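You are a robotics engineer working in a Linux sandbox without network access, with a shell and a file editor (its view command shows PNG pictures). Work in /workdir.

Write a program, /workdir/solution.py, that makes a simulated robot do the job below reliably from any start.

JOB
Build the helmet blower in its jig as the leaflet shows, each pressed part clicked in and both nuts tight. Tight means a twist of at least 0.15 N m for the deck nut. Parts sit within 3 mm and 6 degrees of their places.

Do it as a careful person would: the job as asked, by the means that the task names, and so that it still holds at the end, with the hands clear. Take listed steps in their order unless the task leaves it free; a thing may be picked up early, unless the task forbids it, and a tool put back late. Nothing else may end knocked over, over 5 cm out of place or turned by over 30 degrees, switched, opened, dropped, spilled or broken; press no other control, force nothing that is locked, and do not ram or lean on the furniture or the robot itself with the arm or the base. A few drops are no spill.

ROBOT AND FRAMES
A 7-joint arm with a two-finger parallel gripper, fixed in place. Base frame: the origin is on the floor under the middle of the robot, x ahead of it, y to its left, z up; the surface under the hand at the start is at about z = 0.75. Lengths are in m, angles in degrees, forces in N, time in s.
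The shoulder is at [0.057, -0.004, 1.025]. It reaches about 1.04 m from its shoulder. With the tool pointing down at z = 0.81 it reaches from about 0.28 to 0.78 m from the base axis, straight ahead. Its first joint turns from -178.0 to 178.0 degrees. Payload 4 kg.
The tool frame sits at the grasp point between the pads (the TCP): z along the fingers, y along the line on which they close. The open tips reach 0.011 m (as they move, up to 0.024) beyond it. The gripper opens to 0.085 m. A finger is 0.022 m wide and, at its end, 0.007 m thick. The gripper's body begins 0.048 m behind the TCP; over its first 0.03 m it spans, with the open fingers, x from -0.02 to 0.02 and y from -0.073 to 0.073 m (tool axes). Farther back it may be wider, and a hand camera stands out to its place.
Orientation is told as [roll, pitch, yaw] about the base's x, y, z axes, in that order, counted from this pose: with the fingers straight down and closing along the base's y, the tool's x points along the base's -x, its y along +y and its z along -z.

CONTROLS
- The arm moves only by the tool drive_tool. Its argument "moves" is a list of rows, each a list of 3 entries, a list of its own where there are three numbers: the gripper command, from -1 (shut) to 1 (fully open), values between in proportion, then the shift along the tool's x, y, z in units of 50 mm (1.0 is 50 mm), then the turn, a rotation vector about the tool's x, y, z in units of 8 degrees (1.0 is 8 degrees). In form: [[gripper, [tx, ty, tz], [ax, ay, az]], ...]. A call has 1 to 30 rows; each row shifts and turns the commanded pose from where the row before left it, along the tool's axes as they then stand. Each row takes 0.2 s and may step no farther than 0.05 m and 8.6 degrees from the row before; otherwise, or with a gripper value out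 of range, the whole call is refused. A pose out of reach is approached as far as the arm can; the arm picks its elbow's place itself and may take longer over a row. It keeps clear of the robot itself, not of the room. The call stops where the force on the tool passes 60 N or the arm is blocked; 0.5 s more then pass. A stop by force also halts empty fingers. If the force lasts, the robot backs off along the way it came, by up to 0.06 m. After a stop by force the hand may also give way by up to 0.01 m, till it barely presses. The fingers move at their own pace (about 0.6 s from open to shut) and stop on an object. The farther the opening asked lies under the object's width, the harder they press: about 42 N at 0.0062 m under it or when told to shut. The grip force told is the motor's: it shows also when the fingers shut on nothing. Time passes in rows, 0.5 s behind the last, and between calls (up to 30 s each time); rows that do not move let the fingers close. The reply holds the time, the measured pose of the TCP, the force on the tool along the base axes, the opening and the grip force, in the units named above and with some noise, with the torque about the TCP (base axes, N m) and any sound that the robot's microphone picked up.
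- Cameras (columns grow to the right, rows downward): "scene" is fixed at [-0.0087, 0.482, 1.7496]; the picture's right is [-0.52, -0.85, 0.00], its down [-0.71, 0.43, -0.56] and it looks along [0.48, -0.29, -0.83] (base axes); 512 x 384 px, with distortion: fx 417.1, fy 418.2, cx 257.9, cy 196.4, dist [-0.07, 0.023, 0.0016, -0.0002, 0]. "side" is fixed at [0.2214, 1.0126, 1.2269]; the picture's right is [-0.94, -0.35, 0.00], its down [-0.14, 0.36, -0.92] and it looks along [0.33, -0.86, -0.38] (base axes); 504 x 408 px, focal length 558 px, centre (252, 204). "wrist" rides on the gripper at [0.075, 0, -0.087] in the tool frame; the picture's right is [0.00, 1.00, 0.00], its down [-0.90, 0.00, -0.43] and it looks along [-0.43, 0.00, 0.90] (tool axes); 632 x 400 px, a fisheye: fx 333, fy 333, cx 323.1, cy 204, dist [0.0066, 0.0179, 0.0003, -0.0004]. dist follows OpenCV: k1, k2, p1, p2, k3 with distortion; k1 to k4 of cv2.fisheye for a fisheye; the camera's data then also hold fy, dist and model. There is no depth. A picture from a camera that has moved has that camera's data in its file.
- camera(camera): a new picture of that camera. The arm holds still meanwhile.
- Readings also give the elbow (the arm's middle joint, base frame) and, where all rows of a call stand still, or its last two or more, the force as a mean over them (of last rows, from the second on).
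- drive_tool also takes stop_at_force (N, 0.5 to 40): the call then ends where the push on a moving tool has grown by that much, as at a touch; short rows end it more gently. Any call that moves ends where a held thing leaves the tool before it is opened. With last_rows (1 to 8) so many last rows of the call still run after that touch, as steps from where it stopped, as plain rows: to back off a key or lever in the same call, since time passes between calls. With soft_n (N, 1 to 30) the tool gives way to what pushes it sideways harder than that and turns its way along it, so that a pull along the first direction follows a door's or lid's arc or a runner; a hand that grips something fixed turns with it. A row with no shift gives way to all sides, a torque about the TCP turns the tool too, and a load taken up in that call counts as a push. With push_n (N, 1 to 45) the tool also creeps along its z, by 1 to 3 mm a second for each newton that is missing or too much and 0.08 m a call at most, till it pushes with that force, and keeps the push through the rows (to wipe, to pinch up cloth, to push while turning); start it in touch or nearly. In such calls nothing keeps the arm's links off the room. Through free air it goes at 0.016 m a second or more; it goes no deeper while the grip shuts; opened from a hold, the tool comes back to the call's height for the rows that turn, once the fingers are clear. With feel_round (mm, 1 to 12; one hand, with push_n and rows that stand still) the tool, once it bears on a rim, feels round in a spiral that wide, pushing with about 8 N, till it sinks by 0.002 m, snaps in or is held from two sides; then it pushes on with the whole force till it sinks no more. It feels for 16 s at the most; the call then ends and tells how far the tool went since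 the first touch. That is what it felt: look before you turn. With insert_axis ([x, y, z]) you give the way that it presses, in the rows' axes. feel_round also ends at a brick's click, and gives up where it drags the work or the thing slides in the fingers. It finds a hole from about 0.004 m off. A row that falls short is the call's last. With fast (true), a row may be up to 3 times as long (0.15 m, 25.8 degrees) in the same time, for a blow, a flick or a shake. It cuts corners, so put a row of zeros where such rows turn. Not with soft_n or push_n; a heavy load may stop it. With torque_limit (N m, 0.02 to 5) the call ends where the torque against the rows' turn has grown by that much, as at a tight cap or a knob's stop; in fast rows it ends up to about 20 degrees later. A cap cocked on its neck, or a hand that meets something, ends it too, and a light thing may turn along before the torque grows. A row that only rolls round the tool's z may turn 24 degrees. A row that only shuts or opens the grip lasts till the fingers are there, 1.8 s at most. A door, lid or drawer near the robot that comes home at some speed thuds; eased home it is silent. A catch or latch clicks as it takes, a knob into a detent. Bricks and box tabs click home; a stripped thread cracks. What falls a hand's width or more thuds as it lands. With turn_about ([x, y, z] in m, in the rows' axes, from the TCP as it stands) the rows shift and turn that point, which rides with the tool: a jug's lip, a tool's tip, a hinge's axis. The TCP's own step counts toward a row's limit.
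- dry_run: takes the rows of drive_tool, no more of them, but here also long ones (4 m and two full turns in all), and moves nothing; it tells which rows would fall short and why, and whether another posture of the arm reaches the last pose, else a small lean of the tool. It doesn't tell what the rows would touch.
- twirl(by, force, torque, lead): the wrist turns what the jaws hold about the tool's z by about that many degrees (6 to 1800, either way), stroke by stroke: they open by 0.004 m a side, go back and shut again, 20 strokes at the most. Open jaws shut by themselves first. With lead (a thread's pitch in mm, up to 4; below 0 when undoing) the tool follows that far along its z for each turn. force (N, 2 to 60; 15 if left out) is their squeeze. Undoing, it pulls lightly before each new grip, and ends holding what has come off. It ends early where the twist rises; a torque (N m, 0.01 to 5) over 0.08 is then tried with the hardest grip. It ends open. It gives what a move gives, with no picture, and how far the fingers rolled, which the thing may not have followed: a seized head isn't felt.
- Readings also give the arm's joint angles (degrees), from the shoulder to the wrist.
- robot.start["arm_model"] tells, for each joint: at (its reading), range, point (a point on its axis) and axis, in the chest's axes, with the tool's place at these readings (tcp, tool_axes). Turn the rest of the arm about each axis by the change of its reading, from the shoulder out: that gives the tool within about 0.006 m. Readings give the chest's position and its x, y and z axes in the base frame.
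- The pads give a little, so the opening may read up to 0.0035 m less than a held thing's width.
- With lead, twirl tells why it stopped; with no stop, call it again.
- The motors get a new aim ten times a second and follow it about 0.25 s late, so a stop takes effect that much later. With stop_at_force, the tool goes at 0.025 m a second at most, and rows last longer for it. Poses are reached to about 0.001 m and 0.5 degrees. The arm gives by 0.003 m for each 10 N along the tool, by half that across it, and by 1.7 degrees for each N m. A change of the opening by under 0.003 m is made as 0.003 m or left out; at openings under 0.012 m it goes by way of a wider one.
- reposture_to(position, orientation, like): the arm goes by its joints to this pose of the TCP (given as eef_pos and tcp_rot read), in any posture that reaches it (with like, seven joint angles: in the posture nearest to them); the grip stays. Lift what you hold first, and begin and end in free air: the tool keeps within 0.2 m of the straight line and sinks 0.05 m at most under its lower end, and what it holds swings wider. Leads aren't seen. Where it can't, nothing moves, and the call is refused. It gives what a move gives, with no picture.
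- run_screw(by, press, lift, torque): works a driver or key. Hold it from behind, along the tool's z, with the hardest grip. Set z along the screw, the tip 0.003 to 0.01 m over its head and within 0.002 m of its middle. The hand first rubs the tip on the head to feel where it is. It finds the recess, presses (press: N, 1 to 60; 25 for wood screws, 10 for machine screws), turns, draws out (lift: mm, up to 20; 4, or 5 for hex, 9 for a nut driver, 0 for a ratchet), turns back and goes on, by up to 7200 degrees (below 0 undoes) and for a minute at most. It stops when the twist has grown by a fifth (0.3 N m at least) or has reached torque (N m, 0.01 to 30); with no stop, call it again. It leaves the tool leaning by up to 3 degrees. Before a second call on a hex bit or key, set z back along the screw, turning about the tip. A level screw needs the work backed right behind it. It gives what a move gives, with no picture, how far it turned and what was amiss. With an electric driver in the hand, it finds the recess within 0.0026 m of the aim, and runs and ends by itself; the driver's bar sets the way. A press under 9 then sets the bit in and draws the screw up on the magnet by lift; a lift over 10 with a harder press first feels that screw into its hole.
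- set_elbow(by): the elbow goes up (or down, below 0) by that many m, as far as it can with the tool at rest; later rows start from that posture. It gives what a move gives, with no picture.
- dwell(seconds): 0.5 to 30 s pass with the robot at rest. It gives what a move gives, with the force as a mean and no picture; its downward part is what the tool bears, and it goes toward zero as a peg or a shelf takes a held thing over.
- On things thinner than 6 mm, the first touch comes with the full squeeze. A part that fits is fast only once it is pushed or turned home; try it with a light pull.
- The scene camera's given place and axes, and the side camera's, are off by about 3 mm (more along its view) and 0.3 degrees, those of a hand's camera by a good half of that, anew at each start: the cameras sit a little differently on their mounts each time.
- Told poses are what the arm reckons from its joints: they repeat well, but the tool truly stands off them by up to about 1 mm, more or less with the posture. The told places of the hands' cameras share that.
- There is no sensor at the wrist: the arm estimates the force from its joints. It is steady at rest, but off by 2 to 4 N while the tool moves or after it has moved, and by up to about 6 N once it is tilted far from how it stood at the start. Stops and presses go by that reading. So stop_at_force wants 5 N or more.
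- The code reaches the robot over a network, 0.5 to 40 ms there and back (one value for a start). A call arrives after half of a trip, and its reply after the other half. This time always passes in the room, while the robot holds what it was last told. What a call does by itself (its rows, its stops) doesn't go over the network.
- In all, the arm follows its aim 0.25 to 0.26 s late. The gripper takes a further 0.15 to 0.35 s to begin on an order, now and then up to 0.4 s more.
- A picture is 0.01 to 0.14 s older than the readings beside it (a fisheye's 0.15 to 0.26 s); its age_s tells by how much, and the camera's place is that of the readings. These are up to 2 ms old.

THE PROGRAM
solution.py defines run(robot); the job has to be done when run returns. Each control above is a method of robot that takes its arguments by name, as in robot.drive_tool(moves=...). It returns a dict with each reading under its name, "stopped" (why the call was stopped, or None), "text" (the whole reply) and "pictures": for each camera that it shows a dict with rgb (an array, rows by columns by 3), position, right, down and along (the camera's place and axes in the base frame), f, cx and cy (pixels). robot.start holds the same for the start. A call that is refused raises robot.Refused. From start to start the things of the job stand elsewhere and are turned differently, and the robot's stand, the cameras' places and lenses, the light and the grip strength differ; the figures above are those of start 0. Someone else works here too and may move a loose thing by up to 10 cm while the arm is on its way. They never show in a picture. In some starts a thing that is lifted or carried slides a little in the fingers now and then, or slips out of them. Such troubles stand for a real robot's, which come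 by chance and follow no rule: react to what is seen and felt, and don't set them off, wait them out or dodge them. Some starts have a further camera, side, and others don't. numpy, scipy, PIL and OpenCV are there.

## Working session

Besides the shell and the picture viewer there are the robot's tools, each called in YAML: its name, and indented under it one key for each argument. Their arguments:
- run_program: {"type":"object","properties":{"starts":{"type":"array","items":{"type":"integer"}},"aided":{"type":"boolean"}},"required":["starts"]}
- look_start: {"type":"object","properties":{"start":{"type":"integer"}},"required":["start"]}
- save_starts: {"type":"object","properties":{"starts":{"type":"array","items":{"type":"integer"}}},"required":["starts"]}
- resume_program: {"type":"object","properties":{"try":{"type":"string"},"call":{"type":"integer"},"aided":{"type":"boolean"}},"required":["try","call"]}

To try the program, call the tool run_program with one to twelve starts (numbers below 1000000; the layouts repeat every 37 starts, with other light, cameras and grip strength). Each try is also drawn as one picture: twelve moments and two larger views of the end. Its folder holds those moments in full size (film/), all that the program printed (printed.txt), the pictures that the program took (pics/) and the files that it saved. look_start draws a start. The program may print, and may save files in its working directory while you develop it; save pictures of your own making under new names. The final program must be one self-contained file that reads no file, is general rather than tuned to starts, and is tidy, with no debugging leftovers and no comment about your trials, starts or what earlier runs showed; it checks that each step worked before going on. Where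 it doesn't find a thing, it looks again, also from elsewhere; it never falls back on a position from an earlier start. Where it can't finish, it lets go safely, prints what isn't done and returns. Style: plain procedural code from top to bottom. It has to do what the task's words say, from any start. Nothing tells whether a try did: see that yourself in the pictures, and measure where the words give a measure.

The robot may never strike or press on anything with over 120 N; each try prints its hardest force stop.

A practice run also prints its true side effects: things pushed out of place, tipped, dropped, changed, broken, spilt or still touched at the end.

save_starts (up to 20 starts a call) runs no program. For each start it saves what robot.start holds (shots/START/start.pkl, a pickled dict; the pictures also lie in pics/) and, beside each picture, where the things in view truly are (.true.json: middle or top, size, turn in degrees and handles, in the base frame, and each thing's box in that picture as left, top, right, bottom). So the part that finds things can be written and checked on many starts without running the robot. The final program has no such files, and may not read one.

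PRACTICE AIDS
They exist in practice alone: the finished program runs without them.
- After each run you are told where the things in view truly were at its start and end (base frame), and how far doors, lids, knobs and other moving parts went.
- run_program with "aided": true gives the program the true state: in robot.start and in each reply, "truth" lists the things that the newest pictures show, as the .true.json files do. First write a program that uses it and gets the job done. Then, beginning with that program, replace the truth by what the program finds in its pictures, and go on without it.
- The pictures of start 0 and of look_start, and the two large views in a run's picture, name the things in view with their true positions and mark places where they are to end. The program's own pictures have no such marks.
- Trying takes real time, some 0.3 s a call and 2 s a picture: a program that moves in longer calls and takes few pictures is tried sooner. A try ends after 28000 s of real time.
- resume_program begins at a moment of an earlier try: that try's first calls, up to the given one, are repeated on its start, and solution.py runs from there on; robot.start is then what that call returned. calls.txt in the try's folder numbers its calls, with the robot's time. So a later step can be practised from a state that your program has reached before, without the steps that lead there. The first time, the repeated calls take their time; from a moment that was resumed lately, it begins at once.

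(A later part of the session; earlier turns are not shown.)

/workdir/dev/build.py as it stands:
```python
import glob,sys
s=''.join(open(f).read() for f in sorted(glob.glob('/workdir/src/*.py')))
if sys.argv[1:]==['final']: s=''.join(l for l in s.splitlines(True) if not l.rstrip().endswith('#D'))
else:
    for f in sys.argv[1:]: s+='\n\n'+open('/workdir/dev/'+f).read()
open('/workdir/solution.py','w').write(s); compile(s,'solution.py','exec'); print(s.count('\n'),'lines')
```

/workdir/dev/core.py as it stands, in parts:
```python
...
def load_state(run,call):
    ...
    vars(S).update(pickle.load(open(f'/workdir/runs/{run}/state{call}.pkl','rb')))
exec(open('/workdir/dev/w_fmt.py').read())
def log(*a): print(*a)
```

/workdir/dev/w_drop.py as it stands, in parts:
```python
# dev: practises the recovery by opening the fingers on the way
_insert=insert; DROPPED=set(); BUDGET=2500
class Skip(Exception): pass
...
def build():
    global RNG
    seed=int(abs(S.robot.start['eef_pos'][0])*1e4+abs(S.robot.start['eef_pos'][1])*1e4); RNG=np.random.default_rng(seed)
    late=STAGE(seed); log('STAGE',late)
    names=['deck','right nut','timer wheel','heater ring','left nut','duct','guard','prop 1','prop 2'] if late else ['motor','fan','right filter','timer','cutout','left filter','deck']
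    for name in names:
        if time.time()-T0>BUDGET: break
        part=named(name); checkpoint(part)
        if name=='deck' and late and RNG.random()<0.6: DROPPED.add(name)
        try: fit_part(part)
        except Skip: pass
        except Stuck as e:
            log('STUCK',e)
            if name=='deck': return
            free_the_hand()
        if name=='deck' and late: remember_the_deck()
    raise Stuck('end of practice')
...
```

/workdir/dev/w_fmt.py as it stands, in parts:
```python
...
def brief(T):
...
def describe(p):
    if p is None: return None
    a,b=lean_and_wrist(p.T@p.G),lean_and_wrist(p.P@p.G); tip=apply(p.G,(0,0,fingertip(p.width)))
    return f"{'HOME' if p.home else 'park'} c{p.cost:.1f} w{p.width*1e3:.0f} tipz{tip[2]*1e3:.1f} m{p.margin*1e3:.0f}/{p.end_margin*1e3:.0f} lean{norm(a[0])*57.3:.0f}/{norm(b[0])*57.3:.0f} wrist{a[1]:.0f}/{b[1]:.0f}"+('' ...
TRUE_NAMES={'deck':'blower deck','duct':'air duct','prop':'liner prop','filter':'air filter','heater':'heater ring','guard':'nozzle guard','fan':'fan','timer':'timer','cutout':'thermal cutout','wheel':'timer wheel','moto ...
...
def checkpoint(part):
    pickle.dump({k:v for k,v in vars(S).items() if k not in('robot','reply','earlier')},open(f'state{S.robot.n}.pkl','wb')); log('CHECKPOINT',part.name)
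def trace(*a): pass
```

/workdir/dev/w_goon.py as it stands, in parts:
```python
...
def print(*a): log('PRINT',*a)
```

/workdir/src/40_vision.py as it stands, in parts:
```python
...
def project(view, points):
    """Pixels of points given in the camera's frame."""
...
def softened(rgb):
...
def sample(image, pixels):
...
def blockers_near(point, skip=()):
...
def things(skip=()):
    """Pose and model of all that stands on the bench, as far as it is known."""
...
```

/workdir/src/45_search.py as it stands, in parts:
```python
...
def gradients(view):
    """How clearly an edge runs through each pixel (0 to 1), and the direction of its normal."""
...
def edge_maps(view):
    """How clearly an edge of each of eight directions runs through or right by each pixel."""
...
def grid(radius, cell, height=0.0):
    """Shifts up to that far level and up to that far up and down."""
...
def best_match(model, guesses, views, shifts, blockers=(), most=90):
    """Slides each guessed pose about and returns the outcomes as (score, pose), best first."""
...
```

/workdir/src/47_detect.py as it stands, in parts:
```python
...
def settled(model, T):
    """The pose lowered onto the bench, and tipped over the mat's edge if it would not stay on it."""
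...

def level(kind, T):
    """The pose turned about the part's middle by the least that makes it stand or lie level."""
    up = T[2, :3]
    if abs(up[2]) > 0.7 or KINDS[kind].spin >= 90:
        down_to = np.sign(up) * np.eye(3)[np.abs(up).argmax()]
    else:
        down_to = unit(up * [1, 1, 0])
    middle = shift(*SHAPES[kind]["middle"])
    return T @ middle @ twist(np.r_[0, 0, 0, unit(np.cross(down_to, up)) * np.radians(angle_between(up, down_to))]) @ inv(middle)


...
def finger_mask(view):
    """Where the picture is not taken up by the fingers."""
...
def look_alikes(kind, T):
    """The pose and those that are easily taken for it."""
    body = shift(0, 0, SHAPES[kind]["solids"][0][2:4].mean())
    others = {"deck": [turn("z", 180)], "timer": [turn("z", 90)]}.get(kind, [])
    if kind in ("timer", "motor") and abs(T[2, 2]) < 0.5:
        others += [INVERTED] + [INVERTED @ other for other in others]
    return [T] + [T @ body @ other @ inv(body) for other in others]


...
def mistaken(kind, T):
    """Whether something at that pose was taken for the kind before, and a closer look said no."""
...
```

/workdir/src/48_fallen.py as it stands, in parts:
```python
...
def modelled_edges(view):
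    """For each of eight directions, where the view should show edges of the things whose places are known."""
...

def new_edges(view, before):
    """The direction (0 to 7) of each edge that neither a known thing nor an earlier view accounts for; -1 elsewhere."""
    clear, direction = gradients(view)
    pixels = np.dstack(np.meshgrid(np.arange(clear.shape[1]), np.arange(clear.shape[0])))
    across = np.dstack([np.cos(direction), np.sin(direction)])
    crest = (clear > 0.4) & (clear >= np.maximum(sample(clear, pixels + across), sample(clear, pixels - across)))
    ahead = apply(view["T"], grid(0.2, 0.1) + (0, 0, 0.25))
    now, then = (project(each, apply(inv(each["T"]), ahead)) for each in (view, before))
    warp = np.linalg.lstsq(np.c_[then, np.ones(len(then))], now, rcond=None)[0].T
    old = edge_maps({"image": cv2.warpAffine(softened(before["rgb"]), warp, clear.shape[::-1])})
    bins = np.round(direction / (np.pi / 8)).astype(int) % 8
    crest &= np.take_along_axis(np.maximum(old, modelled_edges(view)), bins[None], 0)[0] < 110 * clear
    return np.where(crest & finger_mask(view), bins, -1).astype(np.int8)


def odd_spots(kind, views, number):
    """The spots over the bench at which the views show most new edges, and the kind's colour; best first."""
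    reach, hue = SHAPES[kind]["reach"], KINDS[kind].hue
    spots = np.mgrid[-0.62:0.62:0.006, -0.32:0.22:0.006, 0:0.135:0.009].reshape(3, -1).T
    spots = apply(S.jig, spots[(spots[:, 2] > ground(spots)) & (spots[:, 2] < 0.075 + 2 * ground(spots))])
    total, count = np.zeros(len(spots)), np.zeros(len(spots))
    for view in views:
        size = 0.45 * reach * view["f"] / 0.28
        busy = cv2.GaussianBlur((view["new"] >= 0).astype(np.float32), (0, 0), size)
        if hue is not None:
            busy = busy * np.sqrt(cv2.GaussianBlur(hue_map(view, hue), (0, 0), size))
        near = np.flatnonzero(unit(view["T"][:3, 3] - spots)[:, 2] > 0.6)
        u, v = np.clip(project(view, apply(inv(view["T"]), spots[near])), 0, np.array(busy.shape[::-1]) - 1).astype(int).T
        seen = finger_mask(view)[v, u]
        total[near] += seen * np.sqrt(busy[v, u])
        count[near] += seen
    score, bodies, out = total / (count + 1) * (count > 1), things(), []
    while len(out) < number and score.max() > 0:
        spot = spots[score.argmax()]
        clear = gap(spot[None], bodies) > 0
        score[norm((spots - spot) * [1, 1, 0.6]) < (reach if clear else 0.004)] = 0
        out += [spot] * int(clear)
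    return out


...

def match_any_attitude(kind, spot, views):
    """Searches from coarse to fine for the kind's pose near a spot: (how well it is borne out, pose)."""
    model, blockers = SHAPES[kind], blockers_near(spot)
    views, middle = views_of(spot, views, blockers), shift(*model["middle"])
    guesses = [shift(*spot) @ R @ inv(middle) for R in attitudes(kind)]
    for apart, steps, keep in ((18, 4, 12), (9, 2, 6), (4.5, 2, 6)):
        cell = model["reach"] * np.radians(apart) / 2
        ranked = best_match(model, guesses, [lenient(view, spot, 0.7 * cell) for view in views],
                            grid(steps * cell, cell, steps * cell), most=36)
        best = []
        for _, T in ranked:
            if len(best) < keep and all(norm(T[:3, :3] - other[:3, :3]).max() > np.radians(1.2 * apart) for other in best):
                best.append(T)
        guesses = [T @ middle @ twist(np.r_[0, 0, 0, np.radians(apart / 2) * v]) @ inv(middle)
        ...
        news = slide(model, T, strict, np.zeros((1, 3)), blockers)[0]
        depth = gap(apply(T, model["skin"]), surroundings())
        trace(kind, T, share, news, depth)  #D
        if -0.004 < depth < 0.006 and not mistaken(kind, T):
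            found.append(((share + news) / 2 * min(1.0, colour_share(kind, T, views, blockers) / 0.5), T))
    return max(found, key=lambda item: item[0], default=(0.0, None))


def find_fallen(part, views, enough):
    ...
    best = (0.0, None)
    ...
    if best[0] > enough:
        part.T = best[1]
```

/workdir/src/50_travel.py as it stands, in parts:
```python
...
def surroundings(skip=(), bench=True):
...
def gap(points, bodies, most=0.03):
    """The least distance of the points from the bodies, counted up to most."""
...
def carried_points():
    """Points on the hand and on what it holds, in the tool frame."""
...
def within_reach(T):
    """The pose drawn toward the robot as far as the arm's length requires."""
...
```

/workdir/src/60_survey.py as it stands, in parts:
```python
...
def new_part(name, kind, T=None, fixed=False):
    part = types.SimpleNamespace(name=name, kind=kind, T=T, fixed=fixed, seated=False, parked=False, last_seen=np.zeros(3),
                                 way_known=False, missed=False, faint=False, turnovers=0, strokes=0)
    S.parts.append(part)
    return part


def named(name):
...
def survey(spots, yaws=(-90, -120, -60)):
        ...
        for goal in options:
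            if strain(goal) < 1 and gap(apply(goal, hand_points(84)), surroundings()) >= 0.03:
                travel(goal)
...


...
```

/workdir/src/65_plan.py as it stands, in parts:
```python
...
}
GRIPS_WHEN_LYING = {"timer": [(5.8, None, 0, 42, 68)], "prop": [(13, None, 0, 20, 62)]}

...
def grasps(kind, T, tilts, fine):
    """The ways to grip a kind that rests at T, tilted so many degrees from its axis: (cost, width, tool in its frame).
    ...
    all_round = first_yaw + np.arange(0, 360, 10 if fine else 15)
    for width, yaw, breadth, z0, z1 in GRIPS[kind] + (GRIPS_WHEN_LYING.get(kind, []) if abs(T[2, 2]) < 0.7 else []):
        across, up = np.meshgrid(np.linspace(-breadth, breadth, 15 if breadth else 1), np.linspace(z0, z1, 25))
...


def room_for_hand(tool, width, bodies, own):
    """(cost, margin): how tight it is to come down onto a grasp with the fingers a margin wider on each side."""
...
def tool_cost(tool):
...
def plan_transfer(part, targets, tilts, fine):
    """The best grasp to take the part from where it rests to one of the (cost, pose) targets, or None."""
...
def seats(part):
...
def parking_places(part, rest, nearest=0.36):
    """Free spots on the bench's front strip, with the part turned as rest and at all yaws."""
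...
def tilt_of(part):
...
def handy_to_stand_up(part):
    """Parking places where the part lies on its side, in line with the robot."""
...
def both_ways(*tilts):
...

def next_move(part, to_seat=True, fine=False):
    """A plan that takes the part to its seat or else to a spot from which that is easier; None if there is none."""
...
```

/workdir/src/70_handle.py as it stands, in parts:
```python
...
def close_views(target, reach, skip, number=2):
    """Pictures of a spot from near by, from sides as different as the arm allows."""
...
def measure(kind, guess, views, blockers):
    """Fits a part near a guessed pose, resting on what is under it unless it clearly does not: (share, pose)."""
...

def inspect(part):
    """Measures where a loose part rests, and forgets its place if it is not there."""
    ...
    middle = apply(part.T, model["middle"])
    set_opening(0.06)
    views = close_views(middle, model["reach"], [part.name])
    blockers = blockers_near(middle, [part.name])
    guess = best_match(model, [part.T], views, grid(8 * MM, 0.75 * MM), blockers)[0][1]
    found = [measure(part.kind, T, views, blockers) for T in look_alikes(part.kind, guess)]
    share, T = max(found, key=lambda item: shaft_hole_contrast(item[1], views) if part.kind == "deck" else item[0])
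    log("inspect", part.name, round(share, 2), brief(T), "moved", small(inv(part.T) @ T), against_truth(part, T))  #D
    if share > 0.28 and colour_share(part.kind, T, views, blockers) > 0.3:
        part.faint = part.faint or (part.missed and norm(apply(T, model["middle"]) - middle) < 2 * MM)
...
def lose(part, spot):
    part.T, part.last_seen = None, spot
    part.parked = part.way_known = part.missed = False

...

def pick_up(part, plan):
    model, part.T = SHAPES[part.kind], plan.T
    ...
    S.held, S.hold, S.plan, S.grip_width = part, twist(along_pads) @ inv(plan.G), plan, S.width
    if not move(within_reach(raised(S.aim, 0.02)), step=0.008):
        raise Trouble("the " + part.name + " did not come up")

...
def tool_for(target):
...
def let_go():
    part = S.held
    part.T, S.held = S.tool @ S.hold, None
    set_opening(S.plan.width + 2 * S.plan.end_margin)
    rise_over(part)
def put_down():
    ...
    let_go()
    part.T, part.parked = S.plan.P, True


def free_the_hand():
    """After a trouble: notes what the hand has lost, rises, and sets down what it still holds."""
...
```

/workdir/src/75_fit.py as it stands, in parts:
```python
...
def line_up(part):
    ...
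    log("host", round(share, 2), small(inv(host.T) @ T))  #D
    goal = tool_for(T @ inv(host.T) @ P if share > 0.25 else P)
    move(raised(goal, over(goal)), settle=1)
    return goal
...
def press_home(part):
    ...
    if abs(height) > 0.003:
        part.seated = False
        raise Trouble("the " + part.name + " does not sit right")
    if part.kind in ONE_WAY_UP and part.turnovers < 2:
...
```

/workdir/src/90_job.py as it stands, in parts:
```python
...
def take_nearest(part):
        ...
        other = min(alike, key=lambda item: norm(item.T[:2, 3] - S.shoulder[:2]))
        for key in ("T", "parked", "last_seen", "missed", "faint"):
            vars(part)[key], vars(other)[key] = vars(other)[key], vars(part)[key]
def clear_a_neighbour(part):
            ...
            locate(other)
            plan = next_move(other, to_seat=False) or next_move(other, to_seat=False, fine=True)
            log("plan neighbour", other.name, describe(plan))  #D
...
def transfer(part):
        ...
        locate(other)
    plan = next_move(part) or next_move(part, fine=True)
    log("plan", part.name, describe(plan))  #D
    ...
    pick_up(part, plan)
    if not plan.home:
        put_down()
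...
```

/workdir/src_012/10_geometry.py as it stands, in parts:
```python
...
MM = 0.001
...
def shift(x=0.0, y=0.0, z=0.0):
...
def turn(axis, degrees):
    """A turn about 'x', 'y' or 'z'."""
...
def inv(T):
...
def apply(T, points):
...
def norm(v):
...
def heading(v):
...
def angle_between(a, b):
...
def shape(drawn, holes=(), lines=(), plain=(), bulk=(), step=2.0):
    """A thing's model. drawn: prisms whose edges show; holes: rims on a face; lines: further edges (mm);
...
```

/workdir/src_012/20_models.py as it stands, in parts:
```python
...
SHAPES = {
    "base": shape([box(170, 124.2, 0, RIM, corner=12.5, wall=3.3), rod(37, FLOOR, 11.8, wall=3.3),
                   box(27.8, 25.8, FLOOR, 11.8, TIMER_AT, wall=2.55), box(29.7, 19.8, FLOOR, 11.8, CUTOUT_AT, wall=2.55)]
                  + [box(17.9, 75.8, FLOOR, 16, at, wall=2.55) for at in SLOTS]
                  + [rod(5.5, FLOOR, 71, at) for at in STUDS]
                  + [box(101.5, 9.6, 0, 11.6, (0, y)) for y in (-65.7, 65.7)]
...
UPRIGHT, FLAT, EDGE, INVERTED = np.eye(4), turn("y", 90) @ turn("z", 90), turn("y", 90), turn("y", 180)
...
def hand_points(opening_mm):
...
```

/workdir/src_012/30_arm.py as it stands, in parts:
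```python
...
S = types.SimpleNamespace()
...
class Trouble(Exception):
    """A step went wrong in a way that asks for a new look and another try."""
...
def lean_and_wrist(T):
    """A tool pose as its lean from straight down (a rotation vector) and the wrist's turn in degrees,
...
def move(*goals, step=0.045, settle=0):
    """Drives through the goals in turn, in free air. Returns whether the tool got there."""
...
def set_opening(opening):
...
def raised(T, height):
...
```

View /workdir/tmp/a.png

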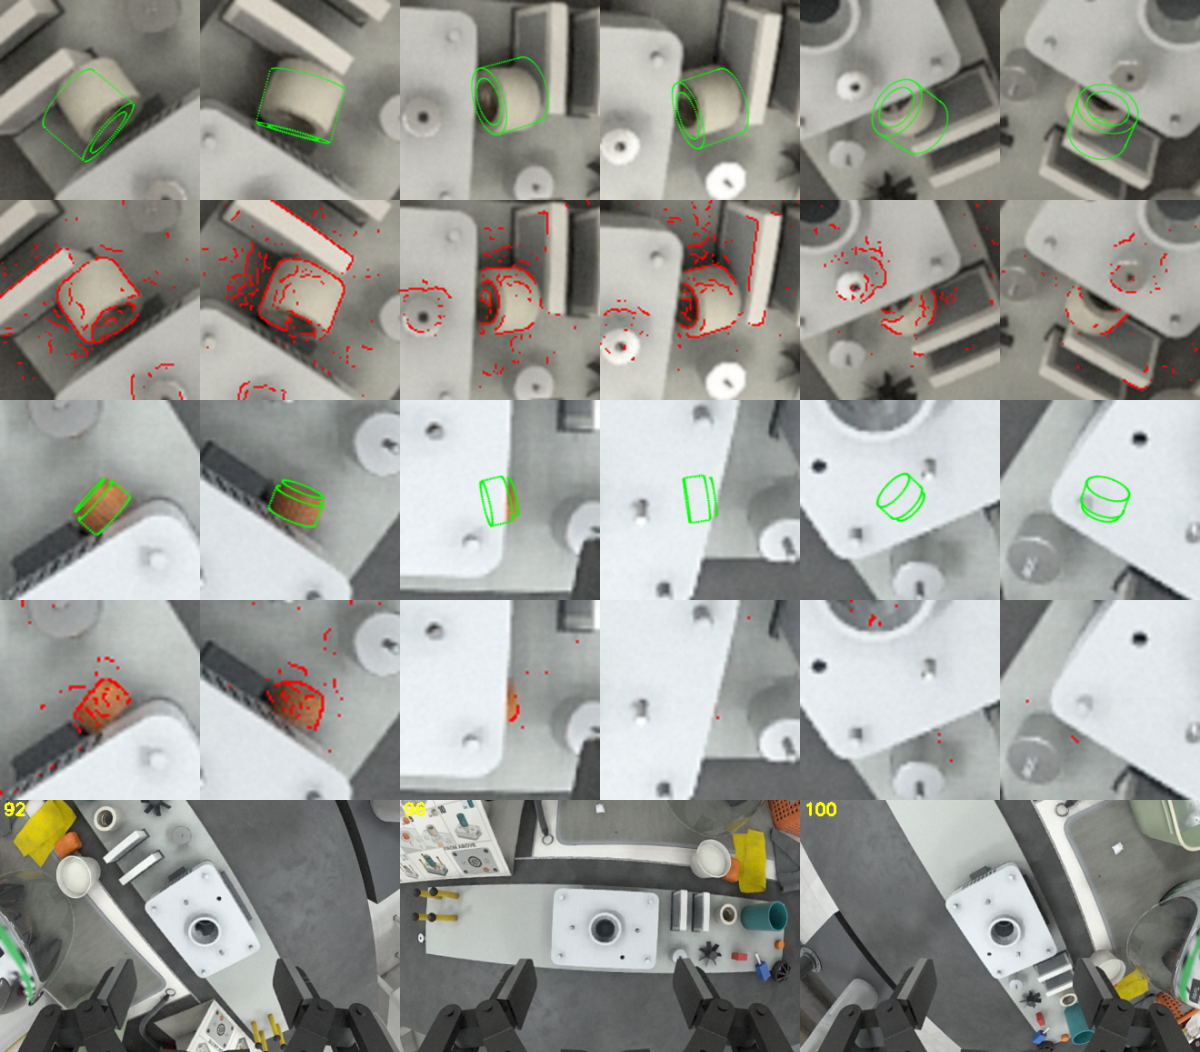

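```bash
cd /workdir && python3 - <<'E'
def sub(p,a,b):
    s=open(p).read(); assert a in s,(p,a); open(p,'w').write(s.replace(a,b))
p='src/48_fallen.py'; s=open(p).read()
i,j=s.index('def new_edges'),s.index('def odd_spots')
s=s[:i]+'''def seen_as_from(view, before):
    """An earlier picture from nearly the same place, drawn onto the view's pixels."""
    ahead = apply(view["T"], grid(0.2, 0.1) + (0, 0, 0.25))
    now, then = (project(each, apply(inv(each["T"]), ahead)) for each in (view, before))
    warp = np.linalg.lstsq(np.c_[then, np.ones(len(then))], now, rcond=None)[0].T
    return cv2.warpAffine(softened(before["rgb"]), warp, view["image"].shape[1::-1], borderMode=cv2.BORDER_REPLICATE)


def new_edges(view, before=None):
    """The direction (0 to 7) of each edge that neither a known thing nor an earlier view accounts for; -1 elsewhere."""
    clear, direction = gradients(view)
    pixels = np.dstack(np.meshgrid(np.arange(clear.shape[1]), np.arange(clear.shape[0])))
    across = np.dstack([np.cos(direction), np.sin(direction)])
    crest = (clear > 0.4) & (clear >= np.maximum(sample(clear, pixels + across), sample(clear, pixels - across)))
    old = modelled_edges(view)
    if before is not None:
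        image = seen_as_from(view, before)
        old = np.maximum(old, edge_maps({"image": image}))
        change = cv2.GaussianBlur(view["image"] - image, (0, 0), 1.5)
        change = norm(change - np.median(change, (0, 1)))
        crest &= cv2.dilate(change, np.ones((5, 5))) > 4 + 3 * np.median(change)
    bins = np.round(direction / (np.pi / 8)).astype(int) % 8
    crest &= np.take_along_axis(old, bins[None], 0)[0] < 110 * clear
    return np.where(crest & finger_mask(view), bins, -1).astype(np.int8)


'''+s[j:]
s=s.replace("score, bodies, out = total / (count + 1) * (count > 1), things(), []","score, bodies, out = total / (count + 1) * (count > 1), surroundings(), []")
s=s.replace("def match_any_attitude(kind, spot, views):","def match_any_attitude(kind, spot, views, skip=()):").replace("SHAPES[kind], blockers_near(spot)","SHAPES[kind], blockers_near(spot, skip)")
s=s.replace('''        depth = gap(apply(T, model["skin"]), surroundings())
        trace(kind, T, share, news, depth)  #D
        if -0.004 < depth < 0.006 and not mistaken(kind, T):
''','''        depth = gap(apply(T, model["skin"]), surroundings(skip))
        trace(kind, T, share, news, depth)  #D
        if -0.008 < depth < 0.006 and not mistaken(kind, T):
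''')
s=s.replace("def match_any_attitude(kind, spot, views, skip=()):","def match_any_attitude(kind, spot, views):").replace("blockers_near(spot, skip)","blockers_near(spot)").replace("surroundings(skip))","surroundings())")
open(p,'w').write(s)
sub('src/47_detect.py','''if kind in ("timer", "motor") and abs(T[2, 2]) < 0.5:''','''if kind in ("timer", "motor") and T[2, 2] < 0.99:''')
sub('src/47_detect.py','''def level(kind, T):''','''def on_the_bench(kind, T):
    """Whether a part at that pose stands or lies level on the mat or the table, or across the mat's edge."""
    lowest = apply(inv(S.jig) @ T, SHAPES[kind]["skin"])[:, 2].min()
    return lowest < 0.002 and angle_between(T[2, :3], level(kind, T)[2, :3]) < 4


def level(kind, T):''')
sub('src/47_detect.py','''stands or lies level on the mat or the table, or across the mat's edge."""''','''stands or lies level on the mat or the table."""''')
sub('src/65_plan.py','''GRIPS_WHEN_LYING = {"timer": [(5.8, None, 0, 42, 68)], "prop": [(13, None, 0, 20, 62)]}''','''GRIPS_WHEN_FALLEN = {"timer": [(5.8, None, 0, 42, 68)], "prop": [(13, None, 0, 20, 62)],
                     "fan": [(53.5, 90 + k * 360 / 7, 12, 1.4, 9.9) for k in range(7)]}
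# Squat parts fall upright by themselves when they are let go on their foot's edge, tilted so many degrees.
TOPPLES = {"fan": 60, "guard": 40, "nut": 35, "wheel": 35, "heater": 30}''')
sub('src/65_plan.py','''(GRIPS_WHEN_LYING.get(kind, []) if abs(T[2, 2]) < 0.7 else [])''','''(GRIPS_WHEN_FALLEN.get(kind, []) if T[2, 2] < 0.9 else [])''')
p='src/65_plan.py'; s=open(p).read()
s=s[:s.index('def next_move')]+'''def ways_on(part, to_seat, fine):
    """The moves that bring a part nearer to its seat, best first: (what it leads to, targets, tilts of the tool)."""
    tilt = tilt_of(part)
    if tilt < 4 and to_seat and on_the_bench(part.kind, part.T):
        yield "seat", seats(part), [0]
        yield "seat", seats(part), both_ways(11, 22)
    if 45 <= tilt < 135:
        yield "bench", parking_places(part, UPRIGHT), both_ways(48, 55, 62, 69)
    if tilt >= 45 and part.kind in TOPPLES:
        yield "topple", parking_places(part, turn("y", TOPPLES[part.kind])), both_ways(62, 76, 90, 104, 111, 118, 125)
    if tilt >= 135 and part.kind != "fan":
        yield "bench", handy_to_stand_up(part), both_ways(118, 125, 132, 139, 146)
    if fine or not part.parked:
        if tilt < 45:
            yield "bench", parking_places(part, UPRIGHT), both_ways(0, 11, 22, 33) + both_ways(6, 16) * fine
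        elif tilt < 135:
            yield "bench", handy_to_stand_up(part), both_ways(90, 75, 105, 60, 120)
        else:
            yield "bench", parking_places(part, INVERTED, 0.49), [180] + both_ways(169, 158)
    if fine and not on_the_bench(part.kind, part.T):
        yield "topple", parking_places(part, part.T), both_ways(*range(0, 181, 15))


def next_move(part, to_seat=True):
    """A plan that takes the part to its seat or else to a spot from which that is easier; None if there is none."""
    for fine in (False, True):
        plans = []
        for leads_to, targets, tilts in ways_on(part, to_seat, fine):
            plan = plan_transfer(part, targets, tilts, fine)
            if plan:
                plan.leads_to = leads_to
                if plan.cost < 4.8 or part.parked or fine:
                    return plan
                plans.append((plan.cost + len(plans), plan))
        if plans:
            return min(plans, key=lambda item: item[0])[1]
    return None
'''
open(p,'w').write(s)
sub('src/90_job.py',"next_move(other, to_seat=False) or next_move(other, to_seat=False, fine=True)","next_move(other, to_seat=False)")
sub('src/90_job.py',"next_move(part) or next_move(part, fine=True)","next_move(part)")
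sub('src/90_job.py',"if not plan.home:","if plan.leads_to != \"seat\":")
sub('dev/w_fmt.py',"{'HOME' if p.home else 'park'}","{p.leads_to}"); sub('dev/w_fmt.py',"'' if p.home else","'' if p.leads_to=='seat' else")
sub('src/70_handle.py','''    part.T, part.parked = S.plan.P, True
''','''    part.T, part.parked = S.plan.P, True
    if S.plan.leads_to == "topple":
        lose(part, S.plan.P[:3, 3])
''')
sub('src/70_handle.py','''    if not move(within_reach(raised(S.aim, 0.02)), step=0.008):
''','''    if not move(*way_out(), step=0.008):
''')
sub('src/70_handle.py','''def pick_up(part, plan):''','''def way_out():
    """Waypoints that lift the held part, with a step aside if something is in the way of going straight up."""
    points, bodies = apply(S.aim, carried_points()), things()
    way = np.array([(0.5, 0.5, 0.004), (1, 1, 0.008), (1, 1, 0.016), (1, 1, 0.024), (1, 1, 0.032), (1, 1, 0.04)])

    def tightness(aside):
        return sum(1 * MM - gap(points + step, bodies, 1 * MM) for step in way * np.r_[aside, 1]) + 0.1 * norm(aside)

    if tightness(np.zeros(2)) < 1 * MM:
        return [within_reach(raised(S.aim, 0.02))]
    aside = min(grid(0.012, 0.003)[:, :2], key=tightness)
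    log("way out", aside / MM, tightness(aside) / MM, tightness(np.zeros(2)) / MM)  #D
    return [within_reach(shift(*aside, rise) @ S.aim) for rise in (0.008, 0.04)]


def pick_up(part, plan):''')
sub('src/70_handle.py','''    set_opening(0.06)
    views = close_views(middle, model["reach"], [part.name])
    blockers = blockers_near(middle, [part.name])
    guess = best_match(model, [part.T], views, grid(8 * MM, 0.75 * MM), blockers)[0][1]
    found = [measure(part.kind, T, views, blockers) for T in look_alikes(part.kind, guess)]
''','''    set_opening(0.06)
    views = close_views(middle, model["reach"], [part.name], 4 if part.askew else 2)
    blockers = blockers_near(middle, [part.name])
    guesses = look_alikes(part.kind, best_match(model, [part.T], views, grid(8 * MM, 0.75 * MM), blockers)[0][1])
    if part.askew:
        guesses += second_opinion(part, views)
    found = [measure(part.kind, T, views, blockers) for T in guesses]
''')
sub('src/70_handle.py','''def inspect(part):''','''def second_opinion(part, views):
    """The pose, if any, that close views suggest for a fallen part when all attitudes are tried again."""
    known, part.T = part.T, None
    for view in views:
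        view["new"] = new_edges(view)
    _, T = match_any_attitude(part.kind, apply(known, SHAPES[part.kind]["middle"]), views)
    part.T = known
    return [] if T is None else [T]


def inspect(part):''')
sub('src/70_handle.py','part.parked = part.way_known = part.missed = False','part.parked = part.way_known = part.missed = part.askew = False')
sub('src/70_handle.py','''    part.T, S.held = S.tool @ S.hold, None
''','''    part.T, part.askew, S.held = S.tool @ S.hold, False, None
''')
sub('src/48_fallen.py','        part.T = best[1]','        part.T, part.askew = best[1], True')
sub('src/60_survey.py','way_known=False, missed','askew=False, way_known=False, missed')
sub('src/90_job.py','"last_seen", "missed", "faint")','"last_seen", "missed", "faint", "askew")')
sub('src/75_fit.py','''        part.seated = False
        raise Trouble("the " + part.name + " does not sit right")''','''        part.seated, part.askew = False, True
        raise Trouble("the " + part.name + " does not sit right")''')
E
cat > dev/t11.py <<'E'
# planner chains from fallen poses on the free bench
exec(open('/workdir/dev/core.py').read())
import os
run='012_start53'; c=sorted(int(f[5:-4]) for f in os.listdir(f'/workdir/runs/{run}') if f.startswith('state'))[0]
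for arg in sys.argv[1:]:
    name,rest=arg.split(':'); load_state(run,c); part=named(name); m=SHAPES[part.kind]
    part.T=settled(m,S.jig@shift(-0.3,-0.15,0)@turn('z',40)@eval(rest)@shift(*-m['middle'])); print(name,rest)
    for i in range(4):
        t=time.time(); p=next_move(part); print('   ',describe(p),round(time.time()-t,1))
        if p is None or p.leads_to!='bench' or tilt_of(types.SimpleNamespace(**{**vars(part),'T':p.P}))<4: break
        part.T,part.parked=p.P,True
E
(timeout 550 python3 dev/t11.py "fan:INVERTED" "right nut:FLAT" "timer wheel:FLAT" "timer wheel:INVERTED" "heater ring:FLAT" > tmp/o1.txt 2>&1 &  timeout 550 python3 dev/t11.py "guard:INVERTED" "guard:FLAT" "prop 1:FLAT" "duct:FLAT" "motor:FLAT" "right filter:FLAT" > tmp/o2.txt 2>&1; wait); cat tmp/o1.txt tmp/o2.txt; cat runs/012_*/log.txt | awk '/ plan /{n=$5" "$6} / host /{print n,$5}' | sed 's/HOME//; s/right //; s/left //; s/prop [0-9]/prop/' | awk '{k=$1; v=$NF; if(!(k in m)||v<m[k])m[k]=v} END{for(k in m)printf "%s %s; ",k,m[k]}'
```

```text
fan INVERTED
    bench c0.9 w54 tipz14.4 m5/5 lean0/0 wrist-10/-6 to(-360.0,-170.0,15.5 yaw-130.1 tilt180.0) 7.5
    bench c0.8 w54 tipz10.9 m5/5 lean0/0 wrist-6/-6 to(-360.0,-170.0,15.5 yaw-130.1 tilt180.0) 29.1
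    bench c0.8 w54 tipz10.9 m5/5 lean0/0 wrist-6/-6 to(-360.0,-170.0,15.5 yaw-130.1 tilt180.0) 29.0
    bench c0.8 w54 tipz10.9 m5/5 lean0/0 wrist-6/-6 to(-360.0,-170.0,15.5 yaw-130.1 tilt180.0) 31.7
right nut FLAT
    bench c2.4 w22 tipz5.4 m5/5 lean15/15 wrist80/4 to(-354.8,-173.0,4.9 yaw149.9 tilt90.0) 11.8
    bench c5.7 w22 tipz14.6 m5/5 lean21/69 wrist4/-27 to(-360.0,-170.0,-6.0 yaw-150.1 tilt0.0) 21.5
timer wheel FLAT
    bench c2.6 w23 tipz5.7 m5/5 lean15/15 wrist79/4 to(-365.9,-166.6,5.4 yaw-30.1 tilt90.0) 7.6
    bench c7.9 w23 tipz12.1 m5/5 lean21/69 wrist4/86 to(-360.0,-230.0,-6.0 yaw149.9 tilt0.0) 14.7
timer wheel INVERTED
    bench c2.1 w23 tipz9.5 m5/5 lean0/0 wrist5/-6 to(-360.0,-170.0,7.6 yaw-145.1 tilt180.0) 5.0
    bench c5.5 w23 tipz2.3 m5/5 lean62/28 wrist25/4 to(-365.9,-166.6,5.4 yaw-30.1 tilt90.0) 2.6
    bench c7.9 w23 tipz12.1 m5/5 lean21/69 wrist4/86 to(-360.0,-230.0,-6.0 yaw14.9 tilt0.0) 14.2
heater ring FLAT
    bench c2.2 w42 tipz13.4 m5/5 lean42/48 wrist79/-26 to(-360.0,-170.0,-6.0 yaw-150.1 tilt0.0) 1.5
guard INVERTED
    bench c2.9 w57 tipz21.7 m5/5 lean62/28 wrist-40/4 to(-375.8,-160.9,22.3 yaw-30.1 tilt90.0) 2.8
    bench c2.7 w57 tipz13.4 m5/5 lean42/48 wrist4/73 to(-360.0,-170.0,-6.0 yaw-80.1 tilt0.0) 0.7
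guard FLAT
    bench c3.0 w57 tipz13.4 m5/5 lean42/48 wrist81/57 to(-300.0,-170.0,-6.0 yaw109.9 tilt0.0) 0.9
prop 1 FLAT
    bench c3.9 w13 tipz48.0 m5/5 lean21/69 wrist-98/36 to(-360.0,-170.0,-6.0 yaw-90.1 tilt0.0) 5.3
duct FLAT
    bench c2.1 w57 tipz72.0 m5/5 lean42/48 wrist76/14 to(-360.0,-170.0,-6.0 yaw-110.1 tilt0.0) 1.3
motor FLAT
    bench c2.9 w30 tipz17.6 m5/5 lean28/62 wrist-99/-27 to(-360.0,-170.0,-6.0 yaw-150.1 tilt0.0) 1.8
right filter FLAT
    bench c1.9 w12 tipz19.7 m5/5 lean42/48 wrist79/-27 to(-360.0,-170.0,-6.0 yaw-150.1 tilt0.0) 0.4
heater 0.6; guard 0.0; fan 0.59; nut 0.54; prop 0.57; motor 0.62; duct 0.62; timer 0.49; deck 0.39; cutout 0.49; filter 0.52; 
```

```bash
cd /workdir && cat > tmp/d.py <<'E'
exec(open('/workdir/dev/core.py').read())
import os
run='012_start53'; c=sorted(int(f[5:-4]) for f in os.listdir(f'/workdir/runs/{run}') if f.startswith('state'))[0]
for name,rest,tl in (('right nut',FLAT,(62,76,90)),('fan',INVERTED,(111,118,125))):
    load_state(run,c); part=named(name); m=SHAPES[part.kind]
    part.T=settled(m,S.jig@shift(-0.3,-0.15,0)@turn('z',40)@rest@shift(*-m['middle']))
    tg=parking_places(part,turn('y',TOPPLES[part.kind])); print(len(tg),brief(tg[0][1]))
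    B=surroundings([name])
    for tilt in tl:
        G=list(grasps(part.kind,part.T,[tilt,-tilt],False)); n=[0,0,0,0]; 
        for cost,w,g in G[::3]:
            if not np.isfinite(tool_cost(part.T@g)): continue
            n[0]+=1
            if not np.isfinite(room_for_hand(part.T@g,w,B,(part.T,m))[0]): continue
            n[1]+=1; spun=inv(turn('z',heading(g[:2,1])))
            P=min((P for _,P in tg[:36]),key=lambda P:tool_cost(P@spun@g))@spun
            if not np.isfinite(tool_cost(P@g)): continue
            n[2]+=1; r=room_for_hand(P@g,w,B,(P,m))
            if n[2]<3: print('   ',round(cost,1),round(tool_cost(part.T@g),1),round(tool_cost(P@g),1),norm(lean_and_wrist(P@g)[0])*57.3,r,gap(apply(P@g,hand_points(round(w/MM))),B))
            n[3]+=np.isfinite(r[0])
        print(name,tilt,len(G),n)
E
timeout 200 python3 tmp/d.py
```

```text
144 (-360.0,-173.4,0.3 yaw89.9 tilt35.0)
    3.2 0.6 0.7 67.38800308724325 (inf, None) -0.009568347003778182
    1.8 0.6 0.7 67.38800308724328 (inf, None) -0.011490536519908506
right nut 62 160 [54, 7, 7, np.int64(0)]
    2.7 0.4 0.9 78.57577393751423 (inf, None) -0.01351748692297157
    2.7 0.5 0.9 78.57577393751421 (inf, None) -0.012205302908171511
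right nut 76 140 [47, 7, 7, np.int64(0)]
    2.9 0.4 1.2 90.00662952525757 (inf, None) -0.016989246737136095
    2.9 0.4 1.2 90.00662952525757 (inf, None) -0.016987424731739052
right nut 90 120 [40, 8, 8, np.int64(0)]
144 (-360.0,-179.3,17.3 yaw89.9 tilt60.0)
    1.7 0.9 2.6 100.3296221361713 (inf, None) -0.014846710160822965
    1.6 0.9 2.7 100.3296221361713 (inf, None) -0.017681361810039
fan 111 948 [111, 11, 11, np.int64(0)]
    1.6 0.8 3.2 103.58367806448584 (inf, None) -0.021575669511728734
    1.3 0.8 3.2 103.58367806448584 (inf, None) -0.021216719245637283
fan 118 948 [126, 18, 18, np.int64(0)]
    1.8 2.2 3.2 106.67362582302614 (inf, None) -0.01993843554284265
    1.3 2.3 3.3 106.67362582302614 (inf, None) -0.020661050989102217
fan 125 996 [154, 24, 24, np.int64(0)]
```

```bash
cd /workdir && python3 - <<'E'
def sub(p,a,b):
    s=open(p).read(); assert a in s,(p,a); open(p,'w').write(s.replace(a,b))
sub('src/65_plan.py','''        yield "topple", parking_places(part, turn("y", TOPPLES[part.kind])), both_ways(62, 76, 90, 104, 111, 118, 125)
''','''        on_edge = [place for lean in both_ways(TOPPLES[part.kind]) for place in parking_places(part, turn("x", lean))]
        yield "topple", on_edge, both_ways(62, 76, 90, 104, 111, 118, 125)
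''')
sub('src/75_fit.py','''    goal = tool_for(T @ inv(host.T) @ P if share > 0.25 else P)
''','''    if share < 0.2 and host.kind != "duct":
        raise Trouble("the " + host.name + " is not seen where it was")
    goal = tool_for(T @ inv(host.T) @ P if share > 0.25 else P)
''')
E
(timeout 550 python3 dev/t11.py "fan:INVERTED" "fan:turn('y',150)" "fan:turn('y',40)" "right nut:FLAT" > tmp/o1.txt 2>&1 &  timeout 550 python3 dev/t11.py "timer wheel:FLAT" "timer wheel:INVERTED" "guard:INVERTED"  > tmp/o2.txt 2>&1; wait); cat tmp/o1.txt tmp/o2.txt; grep -h -B12 "host 0.[0-4]" runs/012_*/log.txt | egrep " plan | host 0.[0-4]" | awk '/ plan /{n=$5" "$6} / host /{printf "%s %s; ",n,$5}'
```

```text
fan INVERTED
    topple c3.1 w54 tipz4.3 m5/5 lean69/51 wrist-36/56 to(-308.8,-173.2,17.3 yaw19.9 tilt60.0) 2.0
fan turn('y',150)
    topple c3.0 w54 tipz8.5 m5/5 lean26/65 wrist-89/-27 to(-355.4,-178.1,17.3 yaw119.9 tilt60.0) 2.3
fan turn('y',40)
    bench c1.9 w54 tipz7.1 m5/5 lean29/11 wrist69/-6 to(-360.0,-170.0,-6.0 yaw-27.2 tilt0.0) 3.2
right nut FLAT
    topple c3.2 w22 tipz4.8 m5/5 lean28/27 wrist79/-6 to(-357.4,-172.2,0.3 yaw-130.1 tilt35.0) 10.9
timer wheel FLAT
    topple c3.3 w23 tipz3.9 m5/5 lean28/27 wrist81/-6 to(-363.0,-167.5,0.5 yaw49.9 tilt35.0) 6.7
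timer wheel INVERTED
    bench c2.1 w23 tipz9.5 m5/5 lean0/0 wrist5/-6 to(-360.0,-170.0,7.6 yaw-145.1 tilt180.0) 9.1
    bench c5.5 w23 tipz2.3 m5/5 lean62/28 wrist25/4 to(-365.9,-166.6,5.4 yaw-30.1 tilt90.0) 4.9
    topple c3.0 w23 tipz3.9 m5/5 lean28/27 wrist4/-6 to(-363.0,-167.5,0.5 yaw-90.8 tilt35.0) 3.0
guard INVERTED
    topple c4.7 w57 tipz14.1 m5/5 lean69/71 wrist-41/86 to(-365.9,-240.2,9.8 yaw-53.9 tilt40.0) 2.1
timer HOME 0.49; deck HOME 0.39; deck HOME 0.42; deck HOME 0.48; deck HOME 0.4; guard HOME 0.46; deck HOME 0.43; guard HOME 0.0; guard HOME 0.49; deck HOME 0.46; guard HOME 0.22; cutout HOME 0.49; deck HOME 0.41; guard HOME 0.48; deck HOME 0.47; 
```

```bash
cd /workdir && sed -i "s/BUDGET=2500/BUDGET=2700/; s/'heater ring','left nut','duct','guard','prop 1','prop 2'\]/'heater ring','duct','guard','prop 1','prop 2','left nut']/" dev/w_drop.py && python3 - <<'E'
p='/workdir/dev/w_drop.py'; s=open(p).read()
s=s.replace("        if name=='deck' and late and RNG.random()<0.6: DROPPED.add(name)\n","        if name=='deck' and late and RNG.random()<0.6: DROPPED.add(name)\n        if late and name in ('right nut','timer wheel') and RNG.random()<0.4: continue\n")
s=s.replace("            if name=='deck': return\n            free_the_hand()\n","            if name=='deck' or not late: break\n            free_the_hand()\n")
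open(p,'w').write(s)
p='/workdir/dev/w_fmt.py'; s=open(p).read()
s=s.replace("log('CHECKPOINT',part.name)","log('CHECKPOINT',part.name,'peakMB',__import__('resource').getrusage(0).ru_maxrss//1024)")
open(p,'w').write(s)
E
python3 dev/build.py w_fmt.py w_log.py w_drop.py
```

```text
2131 lines
```

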